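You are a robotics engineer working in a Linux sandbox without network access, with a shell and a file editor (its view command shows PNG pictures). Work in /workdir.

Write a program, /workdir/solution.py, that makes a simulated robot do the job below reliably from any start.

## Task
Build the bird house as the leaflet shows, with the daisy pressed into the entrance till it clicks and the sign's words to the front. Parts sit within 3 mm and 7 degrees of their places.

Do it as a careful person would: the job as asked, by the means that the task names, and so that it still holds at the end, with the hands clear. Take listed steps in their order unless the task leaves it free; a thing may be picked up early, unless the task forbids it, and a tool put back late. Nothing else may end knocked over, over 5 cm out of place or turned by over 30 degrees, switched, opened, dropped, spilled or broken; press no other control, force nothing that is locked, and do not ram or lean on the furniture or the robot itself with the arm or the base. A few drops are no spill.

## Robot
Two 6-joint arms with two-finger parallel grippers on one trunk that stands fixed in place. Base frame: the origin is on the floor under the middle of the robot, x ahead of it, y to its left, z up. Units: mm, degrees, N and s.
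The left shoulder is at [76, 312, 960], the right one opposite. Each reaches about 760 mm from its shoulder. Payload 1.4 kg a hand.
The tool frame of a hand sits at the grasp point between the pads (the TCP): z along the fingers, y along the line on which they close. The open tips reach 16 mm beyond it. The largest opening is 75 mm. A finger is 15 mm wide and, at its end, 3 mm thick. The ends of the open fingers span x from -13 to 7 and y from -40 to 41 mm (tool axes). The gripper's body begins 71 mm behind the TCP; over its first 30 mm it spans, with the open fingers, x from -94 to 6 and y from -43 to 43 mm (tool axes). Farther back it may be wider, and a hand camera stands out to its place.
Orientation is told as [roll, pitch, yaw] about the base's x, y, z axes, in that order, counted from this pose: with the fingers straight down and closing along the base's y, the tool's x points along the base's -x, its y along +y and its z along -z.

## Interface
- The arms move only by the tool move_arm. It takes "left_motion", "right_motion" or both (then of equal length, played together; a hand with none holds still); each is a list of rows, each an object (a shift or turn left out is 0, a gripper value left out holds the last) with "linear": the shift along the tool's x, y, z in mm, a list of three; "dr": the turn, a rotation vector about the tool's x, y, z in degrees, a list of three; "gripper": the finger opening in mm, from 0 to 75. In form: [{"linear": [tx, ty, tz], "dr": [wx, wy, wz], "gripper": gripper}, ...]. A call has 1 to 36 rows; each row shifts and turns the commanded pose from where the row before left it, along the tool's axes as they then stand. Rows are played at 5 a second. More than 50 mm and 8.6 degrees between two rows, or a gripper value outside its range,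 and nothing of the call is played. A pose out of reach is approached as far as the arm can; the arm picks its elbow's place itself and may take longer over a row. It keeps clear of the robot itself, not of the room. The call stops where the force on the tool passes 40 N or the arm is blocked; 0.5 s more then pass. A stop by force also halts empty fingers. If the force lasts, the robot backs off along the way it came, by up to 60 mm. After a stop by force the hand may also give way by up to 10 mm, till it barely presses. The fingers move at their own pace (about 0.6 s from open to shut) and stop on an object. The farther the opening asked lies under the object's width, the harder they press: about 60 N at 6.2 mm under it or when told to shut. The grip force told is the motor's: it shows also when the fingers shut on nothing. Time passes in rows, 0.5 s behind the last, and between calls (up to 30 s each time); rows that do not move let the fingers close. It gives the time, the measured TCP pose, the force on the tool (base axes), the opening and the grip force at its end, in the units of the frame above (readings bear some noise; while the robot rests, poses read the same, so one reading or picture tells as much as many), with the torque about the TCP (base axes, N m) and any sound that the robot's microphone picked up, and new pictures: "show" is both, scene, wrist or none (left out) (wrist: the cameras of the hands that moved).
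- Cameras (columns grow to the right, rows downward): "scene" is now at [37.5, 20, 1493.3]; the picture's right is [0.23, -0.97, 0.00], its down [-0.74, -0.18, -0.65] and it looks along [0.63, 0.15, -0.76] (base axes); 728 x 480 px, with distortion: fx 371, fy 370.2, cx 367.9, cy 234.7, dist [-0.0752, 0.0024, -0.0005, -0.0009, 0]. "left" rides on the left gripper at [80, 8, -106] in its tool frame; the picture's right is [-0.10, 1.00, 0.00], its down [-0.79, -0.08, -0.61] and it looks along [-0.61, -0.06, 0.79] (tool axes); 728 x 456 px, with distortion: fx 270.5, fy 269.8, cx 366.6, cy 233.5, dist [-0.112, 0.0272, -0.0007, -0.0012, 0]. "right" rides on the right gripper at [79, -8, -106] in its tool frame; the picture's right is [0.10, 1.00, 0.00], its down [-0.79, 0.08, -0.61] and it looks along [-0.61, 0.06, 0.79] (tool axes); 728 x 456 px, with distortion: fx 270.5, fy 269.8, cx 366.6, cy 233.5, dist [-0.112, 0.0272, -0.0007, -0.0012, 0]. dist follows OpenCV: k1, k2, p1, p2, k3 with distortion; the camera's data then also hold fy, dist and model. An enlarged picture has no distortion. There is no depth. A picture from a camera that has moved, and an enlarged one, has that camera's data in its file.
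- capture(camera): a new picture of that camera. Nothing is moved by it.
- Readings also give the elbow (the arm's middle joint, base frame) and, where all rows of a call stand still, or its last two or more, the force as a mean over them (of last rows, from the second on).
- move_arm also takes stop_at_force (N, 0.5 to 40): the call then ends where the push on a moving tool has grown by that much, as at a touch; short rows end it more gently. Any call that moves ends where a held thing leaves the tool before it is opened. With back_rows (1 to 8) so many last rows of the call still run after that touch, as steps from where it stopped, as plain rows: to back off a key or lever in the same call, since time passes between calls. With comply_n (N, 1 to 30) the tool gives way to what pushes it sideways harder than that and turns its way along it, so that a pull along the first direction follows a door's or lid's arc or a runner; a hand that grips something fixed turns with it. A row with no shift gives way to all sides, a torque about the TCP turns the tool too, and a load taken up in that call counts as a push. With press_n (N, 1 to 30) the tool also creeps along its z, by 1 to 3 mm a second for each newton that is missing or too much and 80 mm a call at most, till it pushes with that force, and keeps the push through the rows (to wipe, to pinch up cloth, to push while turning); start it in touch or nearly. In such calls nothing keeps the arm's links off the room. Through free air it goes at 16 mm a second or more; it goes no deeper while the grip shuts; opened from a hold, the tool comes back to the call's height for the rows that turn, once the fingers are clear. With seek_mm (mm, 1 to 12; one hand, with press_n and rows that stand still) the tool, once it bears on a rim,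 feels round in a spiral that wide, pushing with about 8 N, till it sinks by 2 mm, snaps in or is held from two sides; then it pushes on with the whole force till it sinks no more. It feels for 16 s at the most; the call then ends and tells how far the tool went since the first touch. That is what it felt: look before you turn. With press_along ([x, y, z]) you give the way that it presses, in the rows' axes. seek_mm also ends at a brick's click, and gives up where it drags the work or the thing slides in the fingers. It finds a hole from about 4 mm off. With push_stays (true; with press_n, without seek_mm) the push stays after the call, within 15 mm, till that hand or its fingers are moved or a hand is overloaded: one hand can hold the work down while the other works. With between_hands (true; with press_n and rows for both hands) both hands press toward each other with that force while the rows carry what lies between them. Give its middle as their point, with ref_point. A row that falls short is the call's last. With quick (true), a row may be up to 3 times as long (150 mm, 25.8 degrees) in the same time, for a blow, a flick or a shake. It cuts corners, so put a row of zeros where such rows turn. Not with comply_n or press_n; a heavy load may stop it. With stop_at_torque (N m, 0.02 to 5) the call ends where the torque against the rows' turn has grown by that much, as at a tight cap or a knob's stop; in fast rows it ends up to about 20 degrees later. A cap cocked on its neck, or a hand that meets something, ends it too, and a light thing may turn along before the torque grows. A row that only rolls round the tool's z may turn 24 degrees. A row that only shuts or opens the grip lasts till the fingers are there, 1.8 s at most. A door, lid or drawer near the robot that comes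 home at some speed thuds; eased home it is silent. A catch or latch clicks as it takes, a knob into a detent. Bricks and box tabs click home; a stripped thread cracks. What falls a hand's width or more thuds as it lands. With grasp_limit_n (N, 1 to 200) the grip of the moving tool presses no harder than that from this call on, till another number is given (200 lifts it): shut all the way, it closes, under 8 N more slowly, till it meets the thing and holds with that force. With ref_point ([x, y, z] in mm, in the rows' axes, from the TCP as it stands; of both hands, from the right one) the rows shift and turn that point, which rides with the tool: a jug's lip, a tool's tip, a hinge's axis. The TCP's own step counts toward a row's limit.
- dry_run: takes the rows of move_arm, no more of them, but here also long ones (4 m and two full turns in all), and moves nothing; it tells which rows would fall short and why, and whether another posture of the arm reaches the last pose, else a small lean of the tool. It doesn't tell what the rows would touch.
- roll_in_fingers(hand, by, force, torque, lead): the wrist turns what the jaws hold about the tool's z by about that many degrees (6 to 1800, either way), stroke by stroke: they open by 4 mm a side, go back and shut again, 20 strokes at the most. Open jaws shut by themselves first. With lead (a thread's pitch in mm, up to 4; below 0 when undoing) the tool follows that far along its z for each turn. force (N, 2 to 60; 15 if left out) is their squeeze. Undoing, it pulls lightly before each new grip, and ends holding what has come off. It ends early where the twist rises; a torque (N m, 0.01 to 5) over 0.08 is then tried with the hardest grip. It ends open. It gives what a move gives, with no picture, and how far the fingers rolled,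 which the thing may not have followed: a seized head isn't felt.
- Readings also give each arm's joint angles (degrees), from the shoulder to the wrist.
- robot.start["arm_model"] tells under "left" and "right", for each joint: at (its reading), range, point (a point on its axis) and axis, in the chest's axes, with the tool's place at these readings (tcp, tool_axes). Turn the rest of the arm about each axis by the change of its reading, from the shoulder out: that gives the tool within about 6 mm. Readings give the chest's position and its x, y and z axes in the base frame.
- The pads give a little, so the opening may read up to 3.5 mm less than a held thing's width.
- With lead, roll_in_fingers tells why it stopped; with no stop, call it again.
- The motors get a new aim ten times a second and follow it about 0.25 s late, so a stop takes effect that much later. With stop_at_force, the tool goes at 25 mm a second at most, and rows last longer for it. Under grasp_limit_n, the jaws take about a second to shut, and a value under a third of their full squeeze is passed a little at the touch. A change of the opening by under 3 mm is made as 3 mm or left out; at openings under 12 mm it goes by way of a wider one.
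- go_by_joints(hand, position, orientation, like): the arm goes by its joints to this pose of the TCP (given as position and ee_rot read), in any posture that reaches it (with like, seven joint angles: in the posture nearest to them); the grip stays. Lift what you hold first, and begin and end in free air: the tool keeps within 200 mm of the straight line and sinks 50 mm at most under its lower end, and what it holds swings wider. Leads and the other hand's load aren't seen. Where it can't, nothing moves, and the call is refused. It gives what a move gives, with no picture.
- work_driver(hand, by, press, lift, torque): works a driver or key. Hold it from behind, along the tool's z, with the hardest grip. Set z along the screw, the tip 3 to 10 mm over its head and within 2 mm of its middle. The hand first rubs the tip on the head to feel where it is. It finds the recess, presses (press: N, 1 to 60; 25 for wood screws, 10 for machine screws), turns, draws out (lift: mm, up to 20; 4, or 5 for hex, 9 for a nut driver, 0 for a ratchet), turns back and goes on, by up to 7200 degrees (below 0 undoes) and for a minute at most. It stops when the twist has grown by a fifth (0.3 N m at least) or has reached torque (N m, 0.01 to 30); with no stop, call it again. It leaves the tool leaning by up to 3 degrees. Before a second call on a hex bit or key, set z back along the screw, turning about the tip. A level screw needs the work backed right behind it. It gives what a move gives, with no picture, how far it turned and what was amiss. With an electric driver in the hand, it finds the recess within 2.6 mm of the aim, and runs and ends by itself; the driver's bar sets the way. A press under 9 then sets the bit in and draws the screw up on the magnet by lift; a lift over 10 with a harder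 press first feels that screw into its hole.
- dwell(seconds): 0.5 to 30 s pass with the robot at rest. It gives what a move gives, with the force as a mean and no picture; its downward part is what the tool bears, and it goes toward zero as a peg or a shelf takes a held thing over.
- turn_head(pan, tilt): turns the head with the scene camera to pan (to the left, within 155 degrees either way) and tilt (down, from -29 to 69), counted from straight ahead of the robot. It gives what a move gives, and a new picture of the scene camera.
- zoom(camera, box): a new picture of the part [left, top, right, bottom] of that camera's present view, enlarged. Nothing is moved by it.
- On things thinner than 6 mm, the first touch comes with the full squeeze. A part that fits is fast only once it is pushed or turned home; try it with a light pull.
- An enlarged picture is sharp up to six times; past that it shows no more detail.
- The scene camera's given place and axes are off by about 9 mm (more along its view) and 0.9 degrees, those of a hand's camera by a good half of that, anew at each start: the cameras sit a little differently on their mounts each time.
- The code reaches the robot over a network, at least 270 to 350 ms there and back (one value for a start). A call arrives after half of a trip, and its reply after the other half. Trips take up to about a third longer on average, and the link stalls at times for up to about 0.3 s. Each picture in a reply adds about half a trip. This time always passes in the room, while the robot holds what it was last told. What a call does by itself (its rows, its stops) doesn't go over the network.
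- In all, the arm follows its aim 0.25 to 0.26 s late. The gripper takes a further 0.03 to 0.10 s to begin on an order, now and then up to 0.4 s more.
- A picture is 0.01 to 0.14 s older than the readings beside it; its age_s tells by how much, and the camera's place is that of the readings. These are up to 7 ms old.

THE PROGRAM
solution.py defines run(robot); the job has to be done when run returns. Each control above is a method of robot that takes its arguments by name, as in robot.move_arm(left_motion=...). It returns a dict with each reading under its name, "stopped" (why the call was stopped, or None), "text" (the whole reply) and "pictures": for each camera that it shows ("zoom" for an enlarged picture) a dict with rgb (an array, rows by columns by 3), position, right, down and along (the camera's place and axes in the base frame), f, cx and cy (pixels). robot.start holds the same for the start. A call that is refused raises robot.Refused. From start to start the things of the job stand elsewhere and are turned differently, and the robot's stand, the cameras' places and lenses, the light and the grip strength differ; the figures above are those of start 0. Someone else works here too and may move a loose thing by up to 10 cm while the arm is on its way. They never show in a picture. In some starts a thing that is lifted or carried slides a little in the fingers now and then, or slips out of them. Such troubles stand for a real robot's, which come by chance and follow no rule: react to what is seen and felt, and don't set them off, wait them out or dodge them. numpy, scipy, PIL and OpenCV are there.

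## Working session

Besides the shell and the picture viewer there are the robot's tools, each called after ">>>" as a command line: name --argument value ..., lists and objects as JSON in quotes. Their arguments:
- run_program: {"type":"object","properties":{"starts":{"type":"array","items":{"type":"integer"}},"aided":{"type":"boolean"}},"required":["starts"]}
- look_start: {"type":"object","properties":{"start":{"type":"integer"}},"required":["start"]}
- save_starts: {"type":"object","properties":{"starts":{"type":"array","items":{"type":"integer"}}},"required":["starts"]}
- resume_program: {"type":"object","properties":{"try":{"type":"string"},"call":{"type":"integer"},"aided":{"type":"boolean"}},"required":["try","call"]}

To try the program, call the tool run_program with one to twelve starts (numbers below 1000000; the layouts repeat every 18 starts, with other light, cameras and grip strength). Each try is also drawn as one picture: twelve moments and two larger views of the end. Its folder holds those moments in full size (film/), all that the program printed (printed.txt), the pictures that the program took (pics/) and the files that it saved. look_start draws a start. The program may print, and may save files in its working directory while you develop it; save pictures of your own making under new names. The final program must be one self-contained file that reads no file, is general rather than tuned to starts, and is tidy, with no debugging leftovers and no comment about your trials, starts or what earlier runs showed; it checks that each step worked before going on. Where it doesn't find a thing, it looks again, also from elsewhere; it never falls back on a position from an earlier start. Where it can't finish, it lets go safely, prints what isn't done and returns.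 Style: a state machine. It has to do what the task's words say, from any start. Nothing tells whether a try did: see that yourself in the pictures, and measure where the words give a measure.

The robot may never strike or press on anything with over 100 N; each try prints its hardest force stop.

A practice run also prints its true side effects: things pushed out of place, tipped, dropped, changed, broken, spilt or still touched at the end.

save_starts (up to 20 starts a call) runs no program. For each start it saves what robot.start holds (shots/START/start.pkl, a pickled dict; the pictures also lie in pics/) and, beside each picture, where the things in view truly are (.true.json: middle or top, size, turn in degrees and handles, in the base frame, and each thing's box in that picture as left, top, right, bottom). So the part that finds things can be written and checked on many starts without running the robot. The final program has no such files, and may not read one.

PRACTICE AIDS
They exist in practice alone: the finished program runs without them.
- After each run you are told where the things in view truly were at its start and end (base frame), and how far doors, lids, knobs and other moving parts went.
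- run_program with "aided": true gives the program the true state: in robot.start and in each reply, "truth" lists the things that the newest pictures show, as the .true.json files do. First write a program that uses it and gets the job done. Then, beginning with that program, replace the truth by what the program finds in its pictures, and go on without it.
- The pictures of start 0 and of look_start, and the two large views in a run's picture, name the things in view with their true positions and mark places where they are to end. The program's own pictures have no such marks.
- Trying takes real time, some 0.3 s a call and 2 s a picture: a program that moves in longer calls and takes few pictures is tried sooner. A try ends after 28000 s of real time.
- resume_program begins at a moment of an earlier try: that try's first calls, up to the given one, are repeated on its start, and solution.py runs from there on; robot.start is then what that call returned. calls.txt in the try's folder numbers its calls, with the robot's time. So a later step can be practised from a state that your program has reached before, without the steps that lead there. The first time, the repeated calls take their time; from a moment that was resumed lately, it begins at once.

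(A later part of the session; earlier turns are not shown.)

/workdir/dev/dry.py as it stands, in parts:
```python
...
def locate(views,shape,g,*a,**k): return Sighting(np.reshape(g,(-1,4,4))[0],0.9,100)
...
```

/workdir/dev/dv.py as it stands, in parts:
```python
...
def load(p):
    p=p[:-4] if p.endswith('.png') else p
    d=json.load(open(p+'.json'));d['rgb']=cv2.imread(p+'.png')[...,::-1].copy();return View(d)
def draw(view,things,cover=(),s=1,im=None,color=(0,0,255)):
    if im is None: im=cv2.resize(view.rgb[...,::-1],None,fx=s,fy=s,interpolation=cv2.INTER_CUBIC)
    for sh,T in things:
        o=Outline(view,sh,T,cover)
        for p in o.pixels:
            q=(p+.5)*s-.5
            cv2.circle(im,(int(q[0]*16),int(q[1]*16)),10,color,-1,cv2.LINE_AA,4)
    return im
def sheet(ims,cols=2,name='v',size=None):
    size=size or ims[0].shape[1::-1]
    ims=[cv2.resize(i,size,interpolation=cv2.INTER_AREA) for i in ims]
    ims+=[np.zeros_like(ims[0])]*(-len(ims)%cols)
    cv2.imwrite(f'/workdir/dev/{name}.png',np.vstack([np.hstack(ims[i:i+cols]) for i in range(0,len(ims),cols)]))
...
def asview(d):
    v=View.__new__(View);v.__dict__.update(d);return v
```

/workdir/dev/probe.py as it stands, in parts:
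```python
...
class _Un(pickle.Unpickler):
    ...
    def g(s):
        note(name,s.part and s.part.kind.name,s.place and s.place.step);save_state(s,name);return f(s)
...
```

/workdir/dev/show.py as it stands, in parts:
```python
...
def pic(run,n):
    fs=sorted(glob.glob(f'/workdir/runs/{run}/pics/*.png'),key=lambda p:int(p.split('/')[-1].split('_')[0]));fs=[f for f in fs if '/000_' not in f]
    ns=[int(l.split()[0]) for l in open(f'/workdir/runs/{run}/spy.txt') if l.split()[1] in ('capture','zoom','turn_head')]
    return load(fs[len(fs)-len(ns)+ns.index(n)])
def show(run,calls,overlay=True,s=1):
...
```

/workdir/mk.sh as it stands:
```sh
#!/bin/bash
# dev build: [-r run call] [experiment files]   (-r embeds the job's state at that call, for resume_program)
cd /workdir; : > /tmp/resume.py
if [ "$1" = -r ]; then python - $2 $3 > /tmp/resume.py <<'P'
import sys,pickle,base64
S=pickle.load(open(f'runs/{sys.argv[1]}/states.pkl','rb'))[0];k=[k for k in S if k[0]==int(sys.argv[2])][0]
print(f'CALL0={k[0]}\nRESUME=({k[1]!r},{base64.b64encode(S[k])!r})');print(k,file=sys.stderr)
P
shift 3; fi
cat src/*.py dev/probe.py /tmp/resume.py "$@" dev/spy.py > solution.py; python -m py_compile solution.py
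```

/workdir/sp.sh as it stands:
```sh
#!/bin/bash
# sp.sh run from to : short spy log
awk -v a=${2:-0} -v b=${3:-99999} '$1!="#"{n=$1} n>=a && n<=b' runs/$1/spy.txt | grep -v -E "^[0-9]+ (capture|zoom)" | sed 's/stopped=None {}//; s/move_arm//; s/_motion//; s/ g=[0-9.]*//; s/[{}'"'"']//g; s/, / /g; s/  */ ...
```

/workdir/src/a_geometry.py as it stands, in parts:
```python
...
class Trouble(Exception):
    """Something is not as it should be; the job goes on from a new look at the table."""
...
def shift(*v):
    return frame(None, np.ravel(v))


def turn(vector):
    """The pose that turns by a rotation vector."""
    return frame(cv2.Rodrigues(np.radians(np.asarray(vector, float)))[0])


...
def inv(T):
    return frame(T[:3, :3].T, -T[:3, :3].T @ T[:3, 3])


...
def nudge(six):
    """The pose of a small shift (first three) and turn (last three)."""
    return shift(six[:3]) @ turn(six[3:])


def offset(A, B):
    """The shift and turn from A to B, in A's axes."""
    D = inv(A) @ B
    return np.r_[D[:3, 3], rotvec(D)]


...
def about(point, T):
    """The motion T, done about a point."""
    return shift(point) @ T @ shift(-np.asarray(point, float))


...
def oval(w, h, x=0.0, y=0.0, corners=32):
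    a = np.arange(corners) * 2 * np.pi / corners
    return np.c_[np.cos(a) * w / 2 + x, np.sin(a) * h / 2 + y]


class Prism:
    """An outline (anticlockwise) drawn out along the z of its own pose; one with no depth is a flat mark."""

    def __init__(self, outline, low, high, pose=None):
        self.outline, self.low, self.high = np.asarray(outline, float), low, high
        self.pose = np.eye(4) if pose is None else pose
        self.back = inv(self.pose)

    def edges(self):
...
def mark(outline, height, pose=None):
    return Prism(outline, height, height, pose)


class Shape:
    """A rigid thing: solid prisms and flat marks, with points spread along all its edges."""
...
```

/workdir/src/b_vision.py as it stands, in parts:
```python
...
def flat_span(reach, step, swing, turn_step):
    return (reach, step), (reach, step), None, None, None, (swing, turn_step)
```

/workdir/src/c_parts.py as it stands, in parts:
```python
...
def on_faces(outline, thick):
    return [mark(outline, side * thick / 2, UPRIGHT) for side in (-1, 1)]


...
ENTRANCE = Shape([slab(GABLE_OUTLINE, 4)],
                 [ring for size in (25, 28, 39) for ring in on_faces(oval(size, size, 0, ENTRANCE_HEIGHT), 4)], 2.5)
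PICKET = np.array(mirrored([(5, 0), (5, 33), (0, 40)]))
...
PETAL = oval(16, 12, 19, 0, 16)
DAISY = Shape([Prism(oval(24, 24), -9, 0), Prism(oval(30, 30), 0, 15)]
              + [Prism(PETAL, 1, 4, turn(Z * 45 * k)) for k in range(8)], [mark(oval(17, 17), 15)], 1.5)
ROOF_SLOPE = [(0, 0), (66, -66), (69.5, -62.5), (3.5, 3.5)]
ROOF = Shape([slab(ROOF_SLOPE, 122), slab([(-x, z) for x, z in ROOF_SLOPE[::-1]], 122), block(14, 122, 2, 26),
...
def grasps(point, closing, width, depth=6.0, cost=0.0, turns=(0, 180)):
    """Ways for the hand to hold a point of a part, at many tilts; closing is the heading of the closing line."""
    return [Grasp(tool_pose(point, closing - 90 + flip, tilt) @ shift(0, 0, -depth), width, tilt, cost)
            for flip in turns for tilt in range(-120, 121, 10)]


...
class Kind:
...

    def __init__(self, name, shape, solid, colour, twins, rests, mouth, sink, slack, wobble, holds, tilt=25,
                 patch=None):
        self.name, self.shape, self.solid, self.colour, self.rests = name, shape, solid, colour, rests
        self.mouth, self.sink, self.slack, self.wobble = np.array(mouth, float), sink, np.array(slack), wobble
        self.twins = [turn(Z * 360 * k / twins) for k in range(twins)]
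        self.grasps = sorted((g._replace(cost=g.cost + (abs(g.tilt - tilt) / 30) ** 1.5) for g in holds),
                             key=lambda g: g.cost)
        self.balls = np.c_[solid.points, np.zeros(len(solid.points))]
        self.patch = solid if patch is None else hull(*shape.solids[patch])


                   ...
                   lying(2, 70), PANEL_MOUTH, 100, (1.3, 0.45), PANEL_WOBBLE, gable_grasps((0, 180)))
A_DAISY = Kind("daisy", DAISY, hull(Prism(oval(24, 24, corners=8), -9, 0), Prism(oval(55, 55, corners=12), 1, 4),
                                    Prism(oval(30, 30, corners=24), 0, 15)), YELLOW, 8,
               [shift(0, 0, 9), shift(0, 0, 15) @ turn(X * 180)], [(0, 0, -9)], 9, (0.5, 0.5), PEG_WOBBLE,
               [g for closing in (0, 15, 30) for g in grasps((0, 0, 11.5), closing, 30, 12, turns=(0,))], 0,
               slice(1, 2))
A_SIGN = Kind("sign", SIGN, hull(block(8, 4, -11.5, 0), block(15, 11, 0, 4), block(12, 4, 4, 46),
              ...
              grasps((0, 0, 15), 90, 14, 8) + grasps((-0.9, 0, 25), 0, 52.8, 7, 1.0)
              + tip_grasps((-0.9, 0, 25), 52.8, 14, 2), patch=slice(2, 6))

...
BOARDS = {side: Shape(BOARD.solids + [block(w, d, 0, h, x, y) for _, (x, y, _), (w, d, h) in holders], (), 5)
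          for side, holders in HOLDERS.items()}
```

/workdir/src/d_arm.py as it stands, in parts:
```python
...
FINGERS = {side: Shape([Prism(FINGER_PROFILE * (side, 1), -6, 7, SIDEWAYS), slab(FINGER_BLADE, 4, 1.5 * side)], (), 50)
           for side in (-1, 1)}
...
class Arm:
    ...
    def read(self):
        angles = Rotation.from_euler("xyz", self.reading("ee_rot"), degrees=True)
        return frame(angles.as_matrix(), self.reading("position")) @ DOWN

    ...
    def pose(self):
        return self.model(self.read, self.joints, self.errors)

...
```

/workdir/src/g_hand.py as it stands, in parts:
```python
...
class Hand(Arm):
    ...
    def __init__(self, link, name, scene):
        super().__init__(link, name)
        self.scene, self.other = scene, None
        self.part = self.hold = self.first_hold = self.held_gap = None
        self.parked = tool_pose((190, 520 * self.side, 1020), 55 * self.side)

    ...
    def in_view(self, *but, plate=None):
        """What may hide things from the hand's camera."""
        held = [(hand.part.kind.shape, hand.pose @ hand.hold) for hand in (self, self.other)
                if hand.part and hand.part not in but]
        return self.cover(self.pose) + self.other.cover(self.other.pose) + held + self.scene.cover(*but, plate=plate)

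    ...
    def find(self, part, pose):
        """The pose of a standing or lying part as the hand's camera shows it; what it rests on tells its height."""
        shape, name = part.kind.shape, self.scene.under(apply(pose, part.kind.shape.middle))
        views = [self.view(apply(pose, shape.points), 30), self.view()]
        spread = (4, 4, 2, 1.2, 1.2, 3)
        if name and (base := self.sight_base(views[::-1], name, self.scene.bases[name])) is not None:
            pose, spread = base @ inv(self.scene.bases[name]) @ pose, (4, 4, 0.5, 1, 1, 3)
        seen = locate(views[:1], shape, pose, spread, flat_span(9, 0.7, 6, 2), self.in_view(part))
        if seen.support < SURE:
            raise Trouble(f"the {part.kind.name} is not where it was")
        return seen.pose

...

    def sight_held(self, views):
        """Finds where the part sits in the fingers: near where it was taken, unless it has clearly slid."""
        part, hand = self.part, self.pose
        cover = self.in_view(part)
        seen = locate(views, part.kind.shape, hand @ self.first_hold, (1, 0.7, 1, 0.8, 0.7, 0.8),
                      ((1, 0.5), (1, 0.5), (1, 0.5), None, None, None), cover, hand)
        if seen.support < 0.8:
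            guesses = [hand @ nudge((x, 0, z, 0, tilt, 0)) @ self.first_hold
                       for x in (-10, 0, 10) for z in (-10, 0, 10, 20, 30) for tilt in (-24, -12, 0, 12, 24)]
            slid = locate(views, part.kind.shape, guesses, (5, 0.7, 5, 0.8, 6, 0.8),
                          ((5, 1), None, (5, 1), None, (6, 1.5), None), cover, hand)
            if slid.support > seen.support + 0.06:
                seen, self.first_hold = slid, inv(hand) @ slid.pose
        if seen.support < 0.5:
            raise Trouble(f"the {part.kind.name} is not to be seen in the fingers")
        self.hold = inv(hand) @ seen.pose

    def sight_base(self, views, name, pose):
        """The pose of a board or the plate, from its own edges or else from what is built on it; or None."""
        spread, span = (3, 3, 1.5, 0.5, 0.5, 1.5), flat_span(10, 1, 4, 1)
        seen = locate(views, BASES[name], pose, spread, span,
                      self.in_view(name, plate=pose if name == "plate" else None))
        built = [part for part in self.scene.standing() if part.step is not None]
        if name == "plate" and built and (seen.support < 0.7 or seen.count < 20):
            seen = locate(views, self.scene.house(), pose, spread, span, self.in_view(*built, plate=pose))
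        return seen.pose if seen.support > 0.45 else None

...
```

```bash
cd /workdir; ./sp.sh 018_start0 0 999 170; cat runs/018_start0/vision.txt | cut -c1-140; python dev/show.py 018_start0 $(grep -E "capture|zoom|turn_head" runs/018_start0/spy.txt | awk '{print $1}' | sed -n '1p;3p;4p') $(grep -E "capture|zoom" runs/018_start0/spy.txt | awk '{print $1}' | tail -3)
```

```text
# check entrance gable 7
# survey entrance gable 7
433 left: 36 t=760.8 p=[278.8 479.3 999.8] r=[5.8 -6.8 41.2] f=[2.7 1.0 0.9] gap=74.9 
434 left: 10 t=763.7 p=[177.0 518.8 1018.9] r=[1.7 -0.7 54.7] f=[-0.6 -1.8 -0.8] gap=74.9 
435 turn_head pan: 0.0 tilt: 52 t=765.0 p=[186.9 -520.4 1021.4] r=[-0.3 0.9 -54.7] f=[-0.6 -0.4 0.2] gap=74.6 
442 right: 36 t=783.9 p=[456.2 -228.7 876.3] r=[-1.0 19.6 92.8] f=[-4.4 -2.3 -0.7] gap=43.4 
443 right: 4 t=785.5 p=[464.3 -192.9 838.0] r=[0.2 20.5 101.3] f=[-0.4 -1.7 1.3] gap=43.4 
446 right: 6 t=788.8 p=[465.6 -202.4 810.5] r=[-0.7 21.1 101.2] f=[-0.5 -0.7 0.4] gap=43.4 
447 right: 5 t=790.7 p=[466.1 -209.6 793.1] r=[-0.6 21.1 101.3] f=[-0.3 0.0 -0.7] gap=43.4 
448 right: 1 t=791.9 p=[466.3 -211.0 792.4] r=[-0.6 21.8 101.4] f=[0.0 0.3 0.3] gap=26.8 
449 right: 6 t=794.0 p=[464.1 -212.6 821.8] r=[0.2 22.0 101.8] f=[-0.1 -0.8 -0.9] gap=26.8 
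450 left: 31 t=801.3 p=[401.6 93.6 912.3] r=[3.6 -68.2 -91.8] f=[0.3 0.8 1.8] gap=18.5 
453 left: 6 t=804.5 p=[402.6 64.9 904.5] r=[4.4 -68.7 -92.6] f=[1.3 1.1 0.8] gap=18.5 
454 left: 4 t=806.2 p=[401.9 51.4 899.8] r=[4.8 -68.8 -92.5] f=[-1.5 0.8 0.3] gap=18.5 
455 left: 1 t=807.4 p=[403.5 52.3 898.5] r=[4.3 -68.7 -92.1] f=[-4.5 0.6 -0.1] gap=18.5 
456 left: 1 t=808.4 p=[403.1 50.7 899.2] r=[4.5 -68.7 -92.5] f=[-1.4 -0.2 -0.4] gap=18.5 
457 left: 1 t=809.4 p=[402.6 51.2 898.9] r=[3.9 -68.6 -92.0] f=[0.7 -0.2 0.5] gap=18.5 
458 left: 1 t=810.5 p=[402.7 51.2 899.4] r=[3.5 -68.6 -91.6] f=[-0.7 0.1 -0.8] gap=18.5 
459 left: 1 t=811.5 p=[403.1 50.4 901.2] r=[5.3 -68.8 -93.3] f=[4.4 -0.4 -2.0] gap=18.5 
460 left: 1 t=812.8 p=[402.9 51.3 900.9] r=[4.7 -68.8 -92.7] f=[0.1 -0.4 -0.6] gap=3.1 
461 right: 36 t=824.4 p=[379.4 -73.6 862.5] r=[-36.2 -37.6 47.1] f=[-1.1 -3.8 -0.1] gap=26.5 
462 right: 11 t=827.5 p=[327.6 45.7 854.5] r=[58.8 -54.3 -50.4] f=[0.2 0.9 2.1] gap=26.5 
432 plate sup=0.95 n=78 d=[ 0.99 -0.87  0.29  0.1  -0.    0.08] at=[433.7  50.  766.3] yaw=-87.9 up=1.00
432 entrance gable sup=0.77 n=242 d=[-0.62 -0.51  0.49  0.21  0.03 -0.94] at=[413.1  49.9 766.7] yaw=-88.8 up=1.00
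436 plate sup=0.98 n=155 d=[-0.02 -0.05 -0.02  0.    0.   -0.  ] at=[434.4  51.  766. ] yaw=-88.0 up=1.00
436 left sup=0.86 n=223 d=[0.01 0.09 0.03 0.   0.   0.01] at=[488.8 331.4 756. ] yaw=-95.9 up=1.00
436 right sup=0.71 n=89 d=[-0.14  0.29  0.01  0.   -0.   -0.08] at=[ 506.  -233.2  756. ] yaw=-88.7 up=1.00
437 bird sup=0.49 n=90 d=[ 0.91 -1.38  0.01 -0.13 -0.13  0.69] at=[ 591.9 -332.2  768. ] yaw=-88.0 up=1.00
438 bird sup=0.50 n=88 d=[ 0.08  1.03 -0.24  1.96 -0.54  2.62] at=[ 594.  -332.6  767.3] yaw=-87.4 up=1.00
439 bird sup=0.27 n=57 d=[ 2.5  -1.15  0.78 -0.    0.86  3.87] at=[753.5 113.  762.3] yaw=33.9 up=1.00
440 bird sup=0.37 n=78 d=[ 1.78 -1.61  0.5   0.07 -0.47  4.39] at=[799.4  77.6 762. ] yaw=34.4 up=1.00
441 bird sup=0.23 n=46 d=[-0.2   3.53 -0.49  0.02  0.33  1.97] at=[ 333.8 -480.1  761. ] yaw=92.0 up=1.00
445 right sup=0.50 n=24 d=[ 1.55 -2.67 -0.02 -0.16 -0.04  0.09] at=[ 503.4 -234.8  756. ] yaw=-88.6 up=1.00
445 daisy sup=0.62 n=183 d=[-2.18  0.43 -0.39  0.41  1.04  0.09] at=[ 474.9 -213.2  768.1] yaw=176.1 up=1.00
452 plate sup=0.99 n=38 d=[-0.71  0.12 -0.93  0.16  0.2   0.3 ] at=[434.5  51.7 765.1] yaw=-87.7 up=1.00
452 entrance gable sup=0.78 n=16 d=[-0.59  0.61 -0.   -0.17 -0.01  0.27] at=[414.6  52.1 765.5] yaw=-88.3 up=1.00
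464 daisy sup=0.19 n=87 d=[0.01 0.04 0.02 0.07 0.09 0.08] at=[358.3  48.  850.4] yaw=92.1 up=0.00
464 daisy sup=0.34 n=133 d=[-0.99  2.77  2.73  4.28  1.14 -0.01] at=[365.9  47.  852. ] yaw=99.1 up=-0.29
```

View /workdir/dev/v.png

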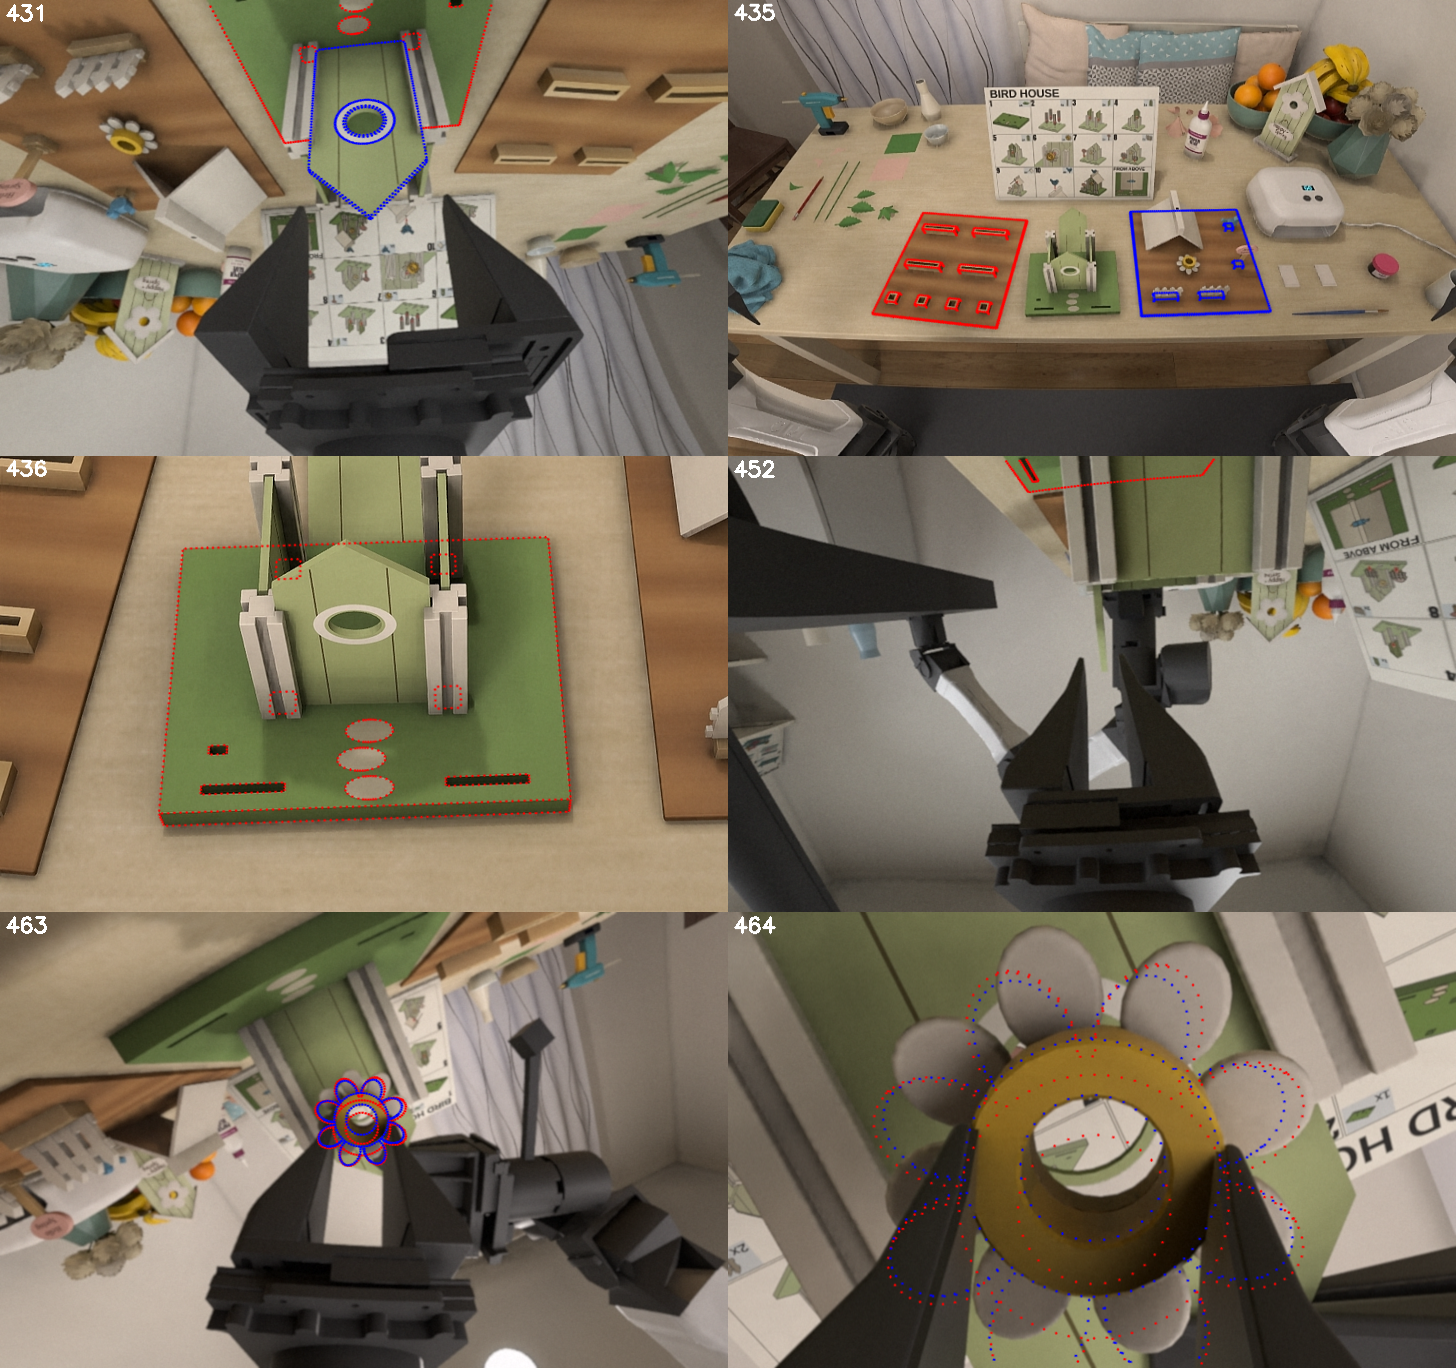

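```bash
cd /workdir && cat dev/dv.py; cat > dev/t7.py <<'E'
exec(open('/workdir/dev/show.py').read().split("if __name__")[0])
run='018_start0';L=pickle.load(open(f'/workdir/runs/{run}/log.pkl','rb'))
e=[e for e in L if e[1]=='daisy'];ims=[]
for en,c in ((e[0],444),(e[1],464)):
    v=pic(run,c);v.pose=[p for n,p in en[2] if n==c][0];g=en[3]
    gs=[g@about((0,0,8),turn((a,b,r))) for a in (-20,-10,0,10,20) for b in (-20,-10,0,10,20) for r in (-15,0,15)]
    s=locate([v],DAISY,gs,(5,5,5,10,10,10),((5,.7),(5,.7),(4,2),None,None,None))
    print(c,s.support,offset(g,s.pose),offset(en[6],s.pose) if en[6] is not None else '',offset(en[6],g) if en[6] is not None else '')
    im=v.rgb[...,::-1].copy();draw(v,[(DAISY,s.pose)],[],1,im,(0,0,255));ims.append(im)
sheet(ims,2,size=(728,456))
E
python dev/t7.py
```

```text
import sys,glob,json,pickle,time
for f in sorted(glob.glob('/workdir/src/*.py')):
    exec(compile(open(f).read(),f,'exec'))
np.set_printoptions(precision=2,suppress=True,linewidth=170)
def load(p):
    p=p[:-4] if p.endswith('.png') else p
    d=json.load(open(p+'.json'));d['rgb']=cv2.imread(p+'.png')[...,::-1].copy();return View(d)
def draw(view,things,cover=(),s=1,im=None,color=(0,0,255)):
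    if im is None: im=cv2.resize(view.rgb[...,::-1],None,fx=s,fy=s,interpolation=cv2.INTER_CUBIC)
    for sh,T in things:
        o=Outline(view,sh,T,cover)
        for p in o.pixels:
            q=(p+.5)*s-.5
            cv2.circle(im,(int(q[0]*16),int(q[1]*16)),10,color,-1,cv2.LINE_AA,4)
    return im
def sheet(ims,cols=2,name='v',size=None):
    size=size or ims[0].shape[1::-1]
    ims=[cv2.resize(i,size,interpolation=cv2.INTER_AREA) for i in ims]
    ims+=[np.zeros_like(ims[0])]*(-len(ims)%cols)
    cv2.imwrite(f'/workdir/dev/{name}.png',np.vstack([np.hstack(ims[i:i+cols]) for i in range(0,len(ims),cols)]))
def start(i): return pickle.load(open(f'/workdir/shots/{i}/start.pkl','rb'))
def truth(i):
    out={}
    for cam in ('scene','left','right'):
        for th in json.load(open(f'/workdir/shots/{i}/pics/000_{cam}.true.json'))['things']:
            if th['centre'] not in [t['centre'] for t in out.get(th['name'],[])]: out.setdefault(th['name'],[]).append(th)
    return out
def asview(d):
    v=View.__new__(View);v.__dict__.update(d);return v
444 0.7105122275811371 [-2.06  0.3  -2.6   0.73 -0.98  0.3 ]  
464 0.2965136481390062 [ -3.08   4.11  -1.98   0.15   7.95 -14.43] [ -0.67  -1.91  25.38  82.78 145.56  21.89] [ -4.45   0.    21.87  99.22 129.3   17.74]
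```

View /workdir/dev/v.png

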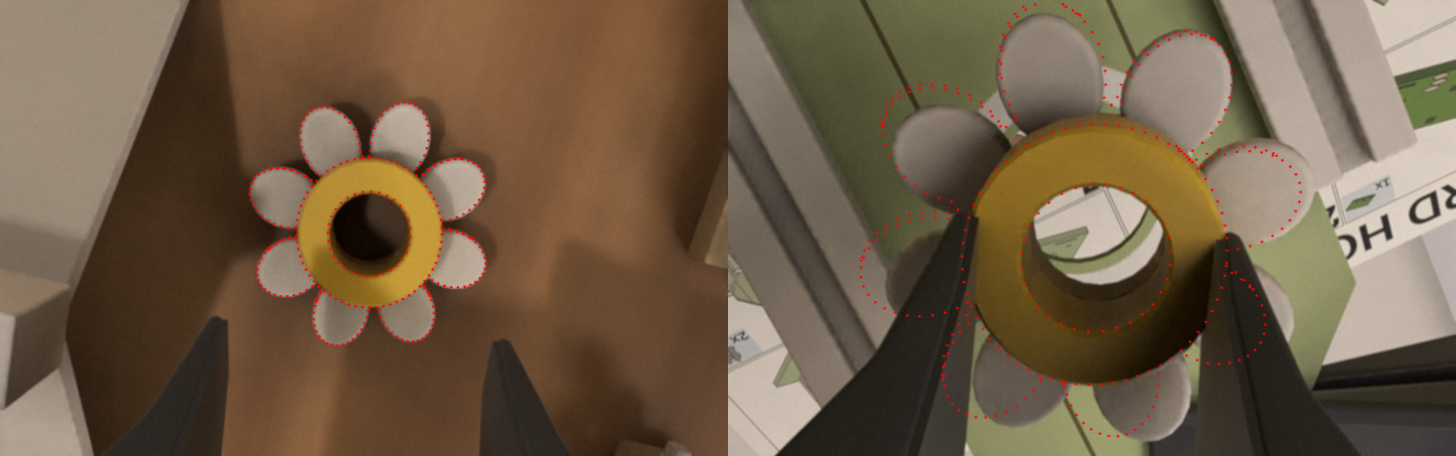

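```bash
cd /workdir && cat > dev/t7.py <<'E'
exec(open('/workdir/dev/show.py').read().split("if __name__")[0])
run='018_start0';L=pickle.load(open(f'/workdir/runs/{run}/log.pkl','rb'))
e=[e for e in L if e[1]=='daisy'];ims=[]
def daisy(top=15,p0=1,p1=4,pl=16,pw=12,pr=19,hole=17,col=30,thru=True):
    return Shape([Prism(oval(24,24),-9,0),Prism(oval(col,col),0,top)]+[Prism(oval(pl,pw,pr,0,16),p0,p1,turn(Z*45*k)) for k in range(8)],[mark(oval(hole,hole),top)],1.5)
vs=[]
for en,c in ((e[0],444),(e[1],464)):
    v=pic(run,c);v.pose=[p for n,p in en[2] if n==c][0];g=en[3];H=en[6]
    cov=[] if H is None else [(FINGERS[s],H@shift(0,s*26.5/2,0)) for s in (-1,1)]
    gs=[g@about((0,0,12),turn((a,b,r))) for a in (-10,0,10) for b in (-10,0,10) for r in (-20,-10,0,10,20)]
    ss=[locate([v],DAISY,x,(5,5,5,10,10,10),((5,.7),(5,.7),(4,2),None,None,None),cov) for x in gs]
    ss.sort(key=lambda s:-s.support)
    for s in ss[:4]: print(c,round(s.support,2),offset(g,s.pose),'' if H is None else offset(np.eye(4),inv(H)@s.pose@inv(g)@H))
    s=ss[0];vs.append((v,s.pose,cov))
    im=v.rgb[...,::-1].copy();draw(v,[(DAISY,s.pose)],cov,1,im,(0,0,255));ims.append(im)
pickle.dump([(v.__dict__,p) for v,p,c in vs],open('/tmp/dz.pkl','wb'))
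par=dict(top=15,p0=1,p1=4,pl=16,pw=12,pr=19,hole=17,col=30)
def sc(par):
    sh=daisy(**par);r=[locate([v],sh,p,(5,5,5,10,10,10),None,c) for v,p,c in vs];return sum(x.support for x in r),r
best,r=sc(par)
for st in (1,.5,.5,.25):
    for k in par:
        for d in (-st,st):
            while True:
                q=dict(par);q[k]+=d
                if q['p1']<=q['p0']: break
                b,rr=sc(q)
                if b>best+.002: best,par,r=b,q,rr;vs=[(v,x.pose,c) for (v,_,c),x in zip(vs,r)]
                else: break
    print(best,par)
for (v,p,c),en in zip(vs,e):
    print(offset(en[3],p));im=v.rgb[...,::-1].copy();draw(v,[(daisy(**par),p)],c,1,im,(0,0,255));ims.append(im)
sheet(ims,2,size=(728,456))
E
OMP_NUM_THREADS=1 python dev/t7.py
```

```text
444 0.72 [-2.08  0.34 -2.23  1.33 -1.18  0.27] 
444 0.71 [-2.06  0.3  -2.6   0.73 -0.98  0.3 ] 
444 0.7 [-2.08  0.36 -2.13  1.55 -1.09  0.21] 
444 0.7 [-2.08  0.37 -2.06  1.58 -1.17  0.19] 
464 0.58 [-0.5   3.59 -4.35  1.62 -1.53 -9.06] [ 1.51 -0.85  5.3  -4.92  1.17  7.84]
464 0.53 [-0.31  3.57 -4.37  1.58 -2.25 -8.54] [ 1.53 -0.9   5.32 -5.38  0.95  7.11]
464 0.44 [-0.6   3.67 -3.69  1.39  0.62 -9.09] [ 1.65 -0.12  4.64 -2.92  1.5   8.61]
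464 0.37 [ -0.08   3.32  -4.99   1.43  -2.85 -19.71] [ 1.41 -1.59  5.95 -9.76  0.64 17.41]
1.4420855905997914 {'top': 14, 'p0': -1, 'p1': 4, 'pl': 16, 'pw': 12, 'pr': 19, 'hole': 17, 'col': 30}
1.5016616799827545 {'top': 13.5, 'p0': 0.0, 'p1': 4, 'pl': 16, 'pw': 12, 'pr': 19, 'hole': 17, 'col': 30}
1.5016616799827545 {'top': 13.5, 'p0': 0.0, 'p1': 4, 'pl': 16, 'pw': 12, 'pr': 19, 'hole': 17, 'col': 30}
1.567842706559847 {'top': 13.5, 'p0': 0.0, 'p1': 4, 'pl': 16, 'pw': 12.25, 'pr': 19, 'hole': 17, 'col': 30}
[-2.04  0.27 -2.55  1.13 -0.3   0.13]
[-0.63  3.88 -2.71  2.91 -1.09 -8.37]
```

View /workdir/dev/v.png

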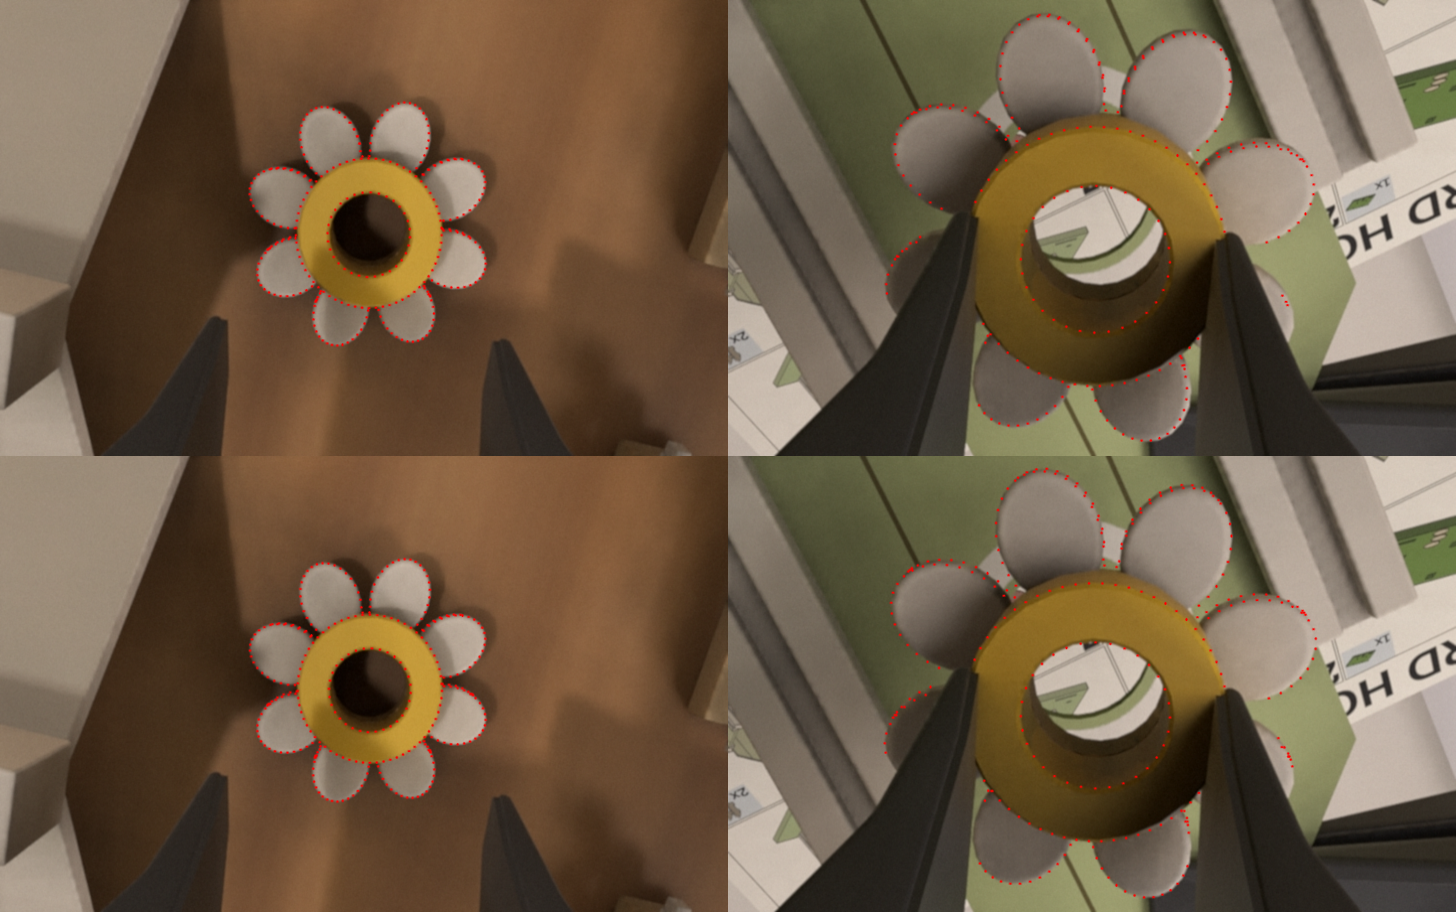

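```bash
cd /workdir && cat > dev/t8.py <<'E'
exec(open('/workdir/dev/show.py').read().split("if __name__")[0])
run='018_start0';L=pickle.load(open(f'/workdir/runs/{run}/log.pkl','rb'))
en=[e for e in L if e[1]=='right' and e[0]==445][0];ims=[]
vs=[]
for n,p in en[2]: v=pic(run,n);v.pose=p;vs.append(v)
for sp in ((3,3,1.5,.5,.5,1.5),(5,5,4,1,1,2)):
    s=locate(vs,BOARDS['right'],en[3],sp,flat_span(10,1,4,1));print(s.support,s.count,offset(en[3],s.pose))
    im=vs[0].rgb[...,::-1].copy();draw(vs[0],[(BOARDS['right'],s.pose)],[],1,im,(0,0,255));ims.append(im)
sheet(ims,2,size=(728,456))
E
OMP_NUM_THREADS=1 python dev/t8.py; grep -E " (left|right) sup" runs/017_start0/vision.txt | cut -c1-120
```

```text
0.3286112549978011 28.219194712798966 [ 1.58 -2.7  -0.15 -0.19 -0.07  0.07]
0.4296492257255475 37.21797610824455 [ 1.53 -3.31 -1.76 -0.4  -0.55  0.18]
242 left sup=0.67 n=238 d=[ 0.06 -4.88 -1.15 -0.33  0.4  -0.26] at=[483.8 331.8 754.8] yaw=-96.2 up=1.00
285 left sup=0.82 n=190 d=[ 0.03  0.08  0.02  0.    0.   -0.  ] at=[488.8 331.3 756. ] yaw=-95.9 up=1.00
285 right sup=0.76 n=95 d=[-0.08  0.05  0.01  0.   -0.   -0.  ] at=[ 505.8 -233.2  756. ] yaw=-88.6 up=1.00
293 left sup=0.64 n=126 d=[ 0.57 -5.38 -0.77 -0.42  0.25 -0.13] at=[483.4 331.3 755.2] yaw=-96.0 up=1.00
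332 left sup=0.81 n=195 d=[-0.04 -0.12  0.02  0.    0.    0.  ] at=[488.7 331.4 756. ] yaw=-95.9 up=1.00
332 right sup=0.73 n=92 d=[ 0.05  0.01  0.01  0.   -0.    0.05] at=[ 505.8 -233.3  756. ] yaw=-88.6 up=1.00
345 left sup=0.80 n=72 d=[ 0.02 -3.37 -1.54 -0.34  0.13 -0.4 ] at=[485.3 331.7 754.5] yaw=-96.3 up=1.00
384 left sup=0.84 n=210 d=[-0.03  0.01  0.03  0.    0.    0.01] at=[488.7 331.4 756. ] yaw=-95.9 up=1.00
384 right sup=0.77 n=96 d=[ 0.03 -0.09  0.01  0.   -0.   -0.04] at=[ 505.7 -233.3  756. ] yaw=-88.6 up=1.00
396 left sup=0.72 n=77 d=[ 0.71 -2.22 -0.71 -0.29  0.08 -0.28] at=[486.4 330.9 755.3] yaw=-96.2 up=1.00
```

View /workdir/dev/v.png

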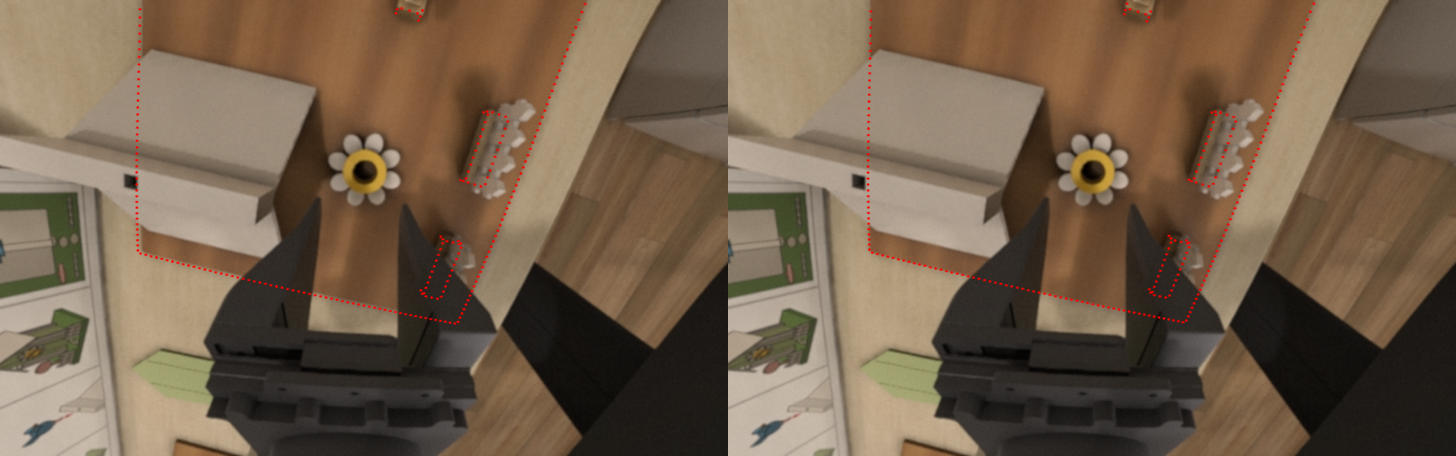

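```bash
cd /workdir && cat > dev/t7.py <<'E'
exec(open('/workdir/dev/show.py').read().split("if __name__")[0])
def ring(o,i,n=32):
    a,b=oval(o,o,corners=n),oval(i,i,corners=n);return np.r_[a,a[:1],b[:1],b[::-1]]
def daisy(top,p0,p1,pl,pw,pr,hole,col,peg):
    return Shape([Prism(ring(24,hole),-peg,0),Prism(ring(col,hole),0,top)]+[Prism(oval(pl,pw,pr,0,16),p0,p1,turn(Z*45*k)) for k in range(8)],(),1.5)
D=pickle.load(open('/tmp/dz.pkl','rb'));L=pickle.load(open(f'/workdir/runs/018_start0/log.pkl','rb'));H=[e for e in L if e[1]=='daisy'][1][6]
vs=[(asview(D[0][0]),D[0][1],[]),(asview(D[1][0]),D[1][1],[(FINGERS[s],H@shift(0,s*26.5/2,0)) for s in (-1,1)])]
par=dict(top=14,p0=0.5,p1=3.5,pl=16,pw=12,pr=19,hole=17,col=30,peg=10);ims=[]
def sc(par):
    sh=daisy(**par);r=[locate([v],sh,p,(5,5,5,10,10,10),None,c) for v,p,c in vs];return sum(x.support for x in r),r
best,r=sc(par);print(best)
for st in (2,1,.5,.5,.25):
    for k in par:
        for d in (-st,st):
            while True:
                q=dict(par);q[k]+=d
                if q['p1']<=q['p0']: break
                b,rr=sc(q)
                if b>best+.002: best,par,r=b,q,rr;vs=[(v,x.pose,c) for (v,_,c),x in zip(vs,r)]
                else: break
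    print(best,par)
for (v,p,c),d in zip(vs,D):
    print(offset(d[1],p));im=v.rgb[...,::-1].copy();draw(v,[(daisy(**par),p)],c,1,im,(0,0,255));ims.append(im)
sheet(ims,2,size=(728,456))
E
OMP_NUM_THREADS=1 python dev/t7.py
```

```text
1.2473665589937415
1.3623935715722024 {'top': 12, 'p0': -1.5, 'p1': 3.5, 'pl': 16, 'pw': 12, 'pr': 19, 'hole': 17, 'col': 30, 'peg': 8}
1.4370024783516633 {'top': 13, 'p0': -0.5, 'p1': 3.5, 'pl': 16, 'pw': 12, 'pr': 19, 'hole': 17, 'col': 30, 'peg': 8}
1.4555863203109627 {'top': 13, 'p0': -1.0, 'p1': 3.5, 'pl': 16, 'pw': 12, 'pr': 19, 'hole': 17, 'col': 30, 'peg': 8}
1.4555863203109627 {'top': 13, 'p0': -1.0, 'p1': 3.5, 'pl': 16, 'pw': 12, 'pr': 19, 'hole': 17, 'col': 30, 'peg': 8}
1.4682490321710566 {'top': 13, 'p0': -1.0, 'p1': 3.5, 'pl': 16, 'pw': 12.25, 'pr': 19, 'hole': 17, 'col': 30, 'peg': 8}
[ 0.04 -0.07  0.16 -0.13  0.87 -0.15]
[-0.1   0.21  2.01  0.96  0.48  0.72]
```

View /workdir/dev/v.png

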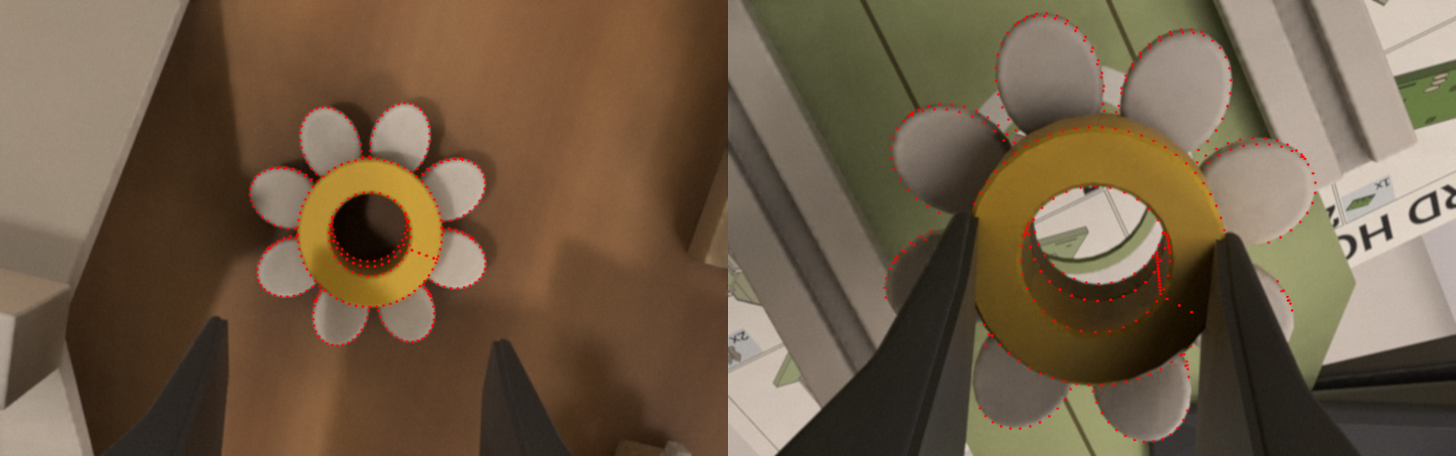

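```bash
cd /workdir && python - <<'E'
s=open('dev/t7.py').read()
s=s.replace("par=dict(top=14,p0=0.5,p1=3.5,pl=16,pw=12,pr=19,hole=17,col=30,peg=10)","par=dict(top=float(sys.argv[1]),p0=0,p1=4,pl=16,pw=12,pr=19,hole=17,col=30,peg=24-float(sys.argv[1]))").replace("for k in par:","for k in ('pr','pl','pw','p1','p0','hole'):").replace("(2,1,.5,.5,.25)","(.5,.25,.25,.12)").replace("    print(best,par)\n","print(best,par)\n")
open('dev/t7.py','w').write(s)
E
for t in 13 14 15 16; do OMP_NUM_THREADS=1 python dev/t7.py $t | tail -3; done
```

```text
1.5115697879102452 {'top': 13.0, 'p0': 0, 'p1': 2.5, 'pl': 16.37, 'pw': 12.5, 'pr': 19, 'hole': 16.88, 'col': 30, 'peg': 11.0}
[ 0.08 -0.22 -0.19 -0.63  0.79 -0.13]
[-0.06  0.11  1.91  0.68  0.3   0.66]
1.4935683290474504 {'top': 14.0, 'p0': 0, 'p1': 3.25, 'pl': 15.75, 'pw': 12.25, 'pr': 19.25, 'hole': 17, 'col': 30, 'peg': 10.0}
[ 0.06 -0.2  -0.65 -0.81  0.66 -0.12]
[-0.03  0.09  1.11  0.33  0.06  0.6 ]
1.5630627681177378 {'top': 15.0, 'p0': -0.75, 'p1': 2.5, 'pl': 15.62, 'pw': 12.5, 'pr': 19.75, 'hole': 17, 'col': 30, 'peg': 9.0}
[ 0.17 -0.5  -3.03 -1.19  0.46 -0.12]
[ 0.18 -0.4  -0.73 -0.93 -0.41  0.65]
1.5469988685041713 {'top': 16.0, 'p0': 1.0, 'p1': 4, 'pl': 15.87, 'pw': 12.5, 'pr': 19.5, 'hole': 17, 'col': 30, 'peg': 8.0}
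[ 0.12 -0.43 -3.66 -1.04  0.53 -0.13]
[ 0.14 -0.28 -1.55 -0.61 -0.34  0.65]
```

```bash
cd /workdir
python - <<'E'
p='src/a_geometry.py';s=open(p).read()
s=s.replace('''class Prism:''','''def ring(outer, inner):
    a, b = oval(outer, outer), oval(inner, inner)
    return np.r_[a, a[:1], b[:1], b[::-1]]


class Prism:''')
open(p,'w').write(s)
p='src/c_parts.py';s=open(p).read()
a=s.index("PETAL = ");b=s.index("ROOF_SLOPE =")
s=s[:a]+'''PETAL = oval(16, 12.4, 19.3, 0, 16)
DAISY = Shape([Prism(ring(24, 17), -9, 0), Prism(ring(30, 17), 0, 15)]
              + [Prism(PETAL, 0, 3, turn(Z * 45 * k)) for k in range(8)], (), 1.5)
'''+s[b:]
s=s.replace("[ring for size in (25, 28, 39) for ring in on_faces(","[rim for size in (25, 28, 39) for rim in on_faces(")
s=s.replace("Prism(oval(55, 55, corners=12), 1, 4)","Prism(oval(55, 55, corners=12), 0, 2)").replace("grasps((0, 0, 11.5), closing, 30, 12","grasps((0, 0, 9.7), closing, 30, 12")
s=s.replace('''    def __init__(self, name, shape, solid, colour, twins, rests, mouth, sink, slack, wobble, holds, tilt=25,
                 patch=None):
''','''    def __init__(self, name, shape, solid, colour, twins, rests, mouth, sink, slack, wobble, holds, tilt=25,
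                 patch=None, rolls=False):
        self.rolls = rolls
''').replace("               slice(1, 2))","               slice(1, 2), True)").replace("patch=slice(2, 6))","patch=slice(2, 6), rolls=True)")
open(p,'w').write(s)
p='src/g_hand.py';s=open(p).read()
s=s.replace("(4, 4, 0.5, 1, 1, 3)","(4, 4, 1.2, 1, 1, 3)").replace("spread = (4, 4, 2, 1.2, 1.2, 3)","spread = (4, 4, 3, 1.2, 1.2, 3)").replace("(3, 3, 1.5, 0.5, 0.5, 1.5), flat_span(10, 1, 4, 1)","(5, 5, 3, 0.7, 0.7, 2), flat_span(10, 1, 4, 1)")
a=s.index("    def sight_held(self, views):");b=s.index("    def sight_base(")
s=s[:a]+'''    def sight_held(self, views):
        """Finds where the part sits in the fingers: near where it was taken, unless it has clearly slid."""
        kind, hand, cover = self.part.kind, self.pose, self.in_view(self.part)
        lean = 4 if kind.rolls else 0.8
        seen = locate(views, kind.shape, hand @ self.first_hold, (1.5, 0.7, 1.5, lean, lean, lean),
                      ((1.5, 0.5), (1, 0.5), (1.5, 0.5), None, None, None), cover, hand)
        if seen.support < 0.75:
            guesses = [hand @ nudge((x, 0, z, 0, tilt, 0)) @ self.first_hold @ turn(Z * roll)
                       for x in (-10, 0, 10) for z in (-10, 0, 10, 20, 30)[:3 if kind.rolls else 5]
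                       for tilt in (-24, -12, 0, 12, 24) for roll in ((-16, -8, 0, 8, 16) if kind.rolls else (0,))]
            slid = locate(views, kind.shape, guesses, (5, 0.7, 5, lean, 6, lean),
                          ((5, 1), None, (5, 1), None, (6, 1.5), None), cover, hand)
            if slid.support > seen.support + 0.06:
                seen, self.first_hold = slid, inv(hand) @ slid.pose
        if seen.support < 0.5:
            raise Trouble(f"the {kind.name} is not to be seen in the fingers")
        self.hold = inv(hand) @ seen.pose

'''+s[b:]
open(p,'w').write(s)
E
./mk.sh -r 017_start0 430 dev/ex9.py
```

```text
(430, 'check')
```

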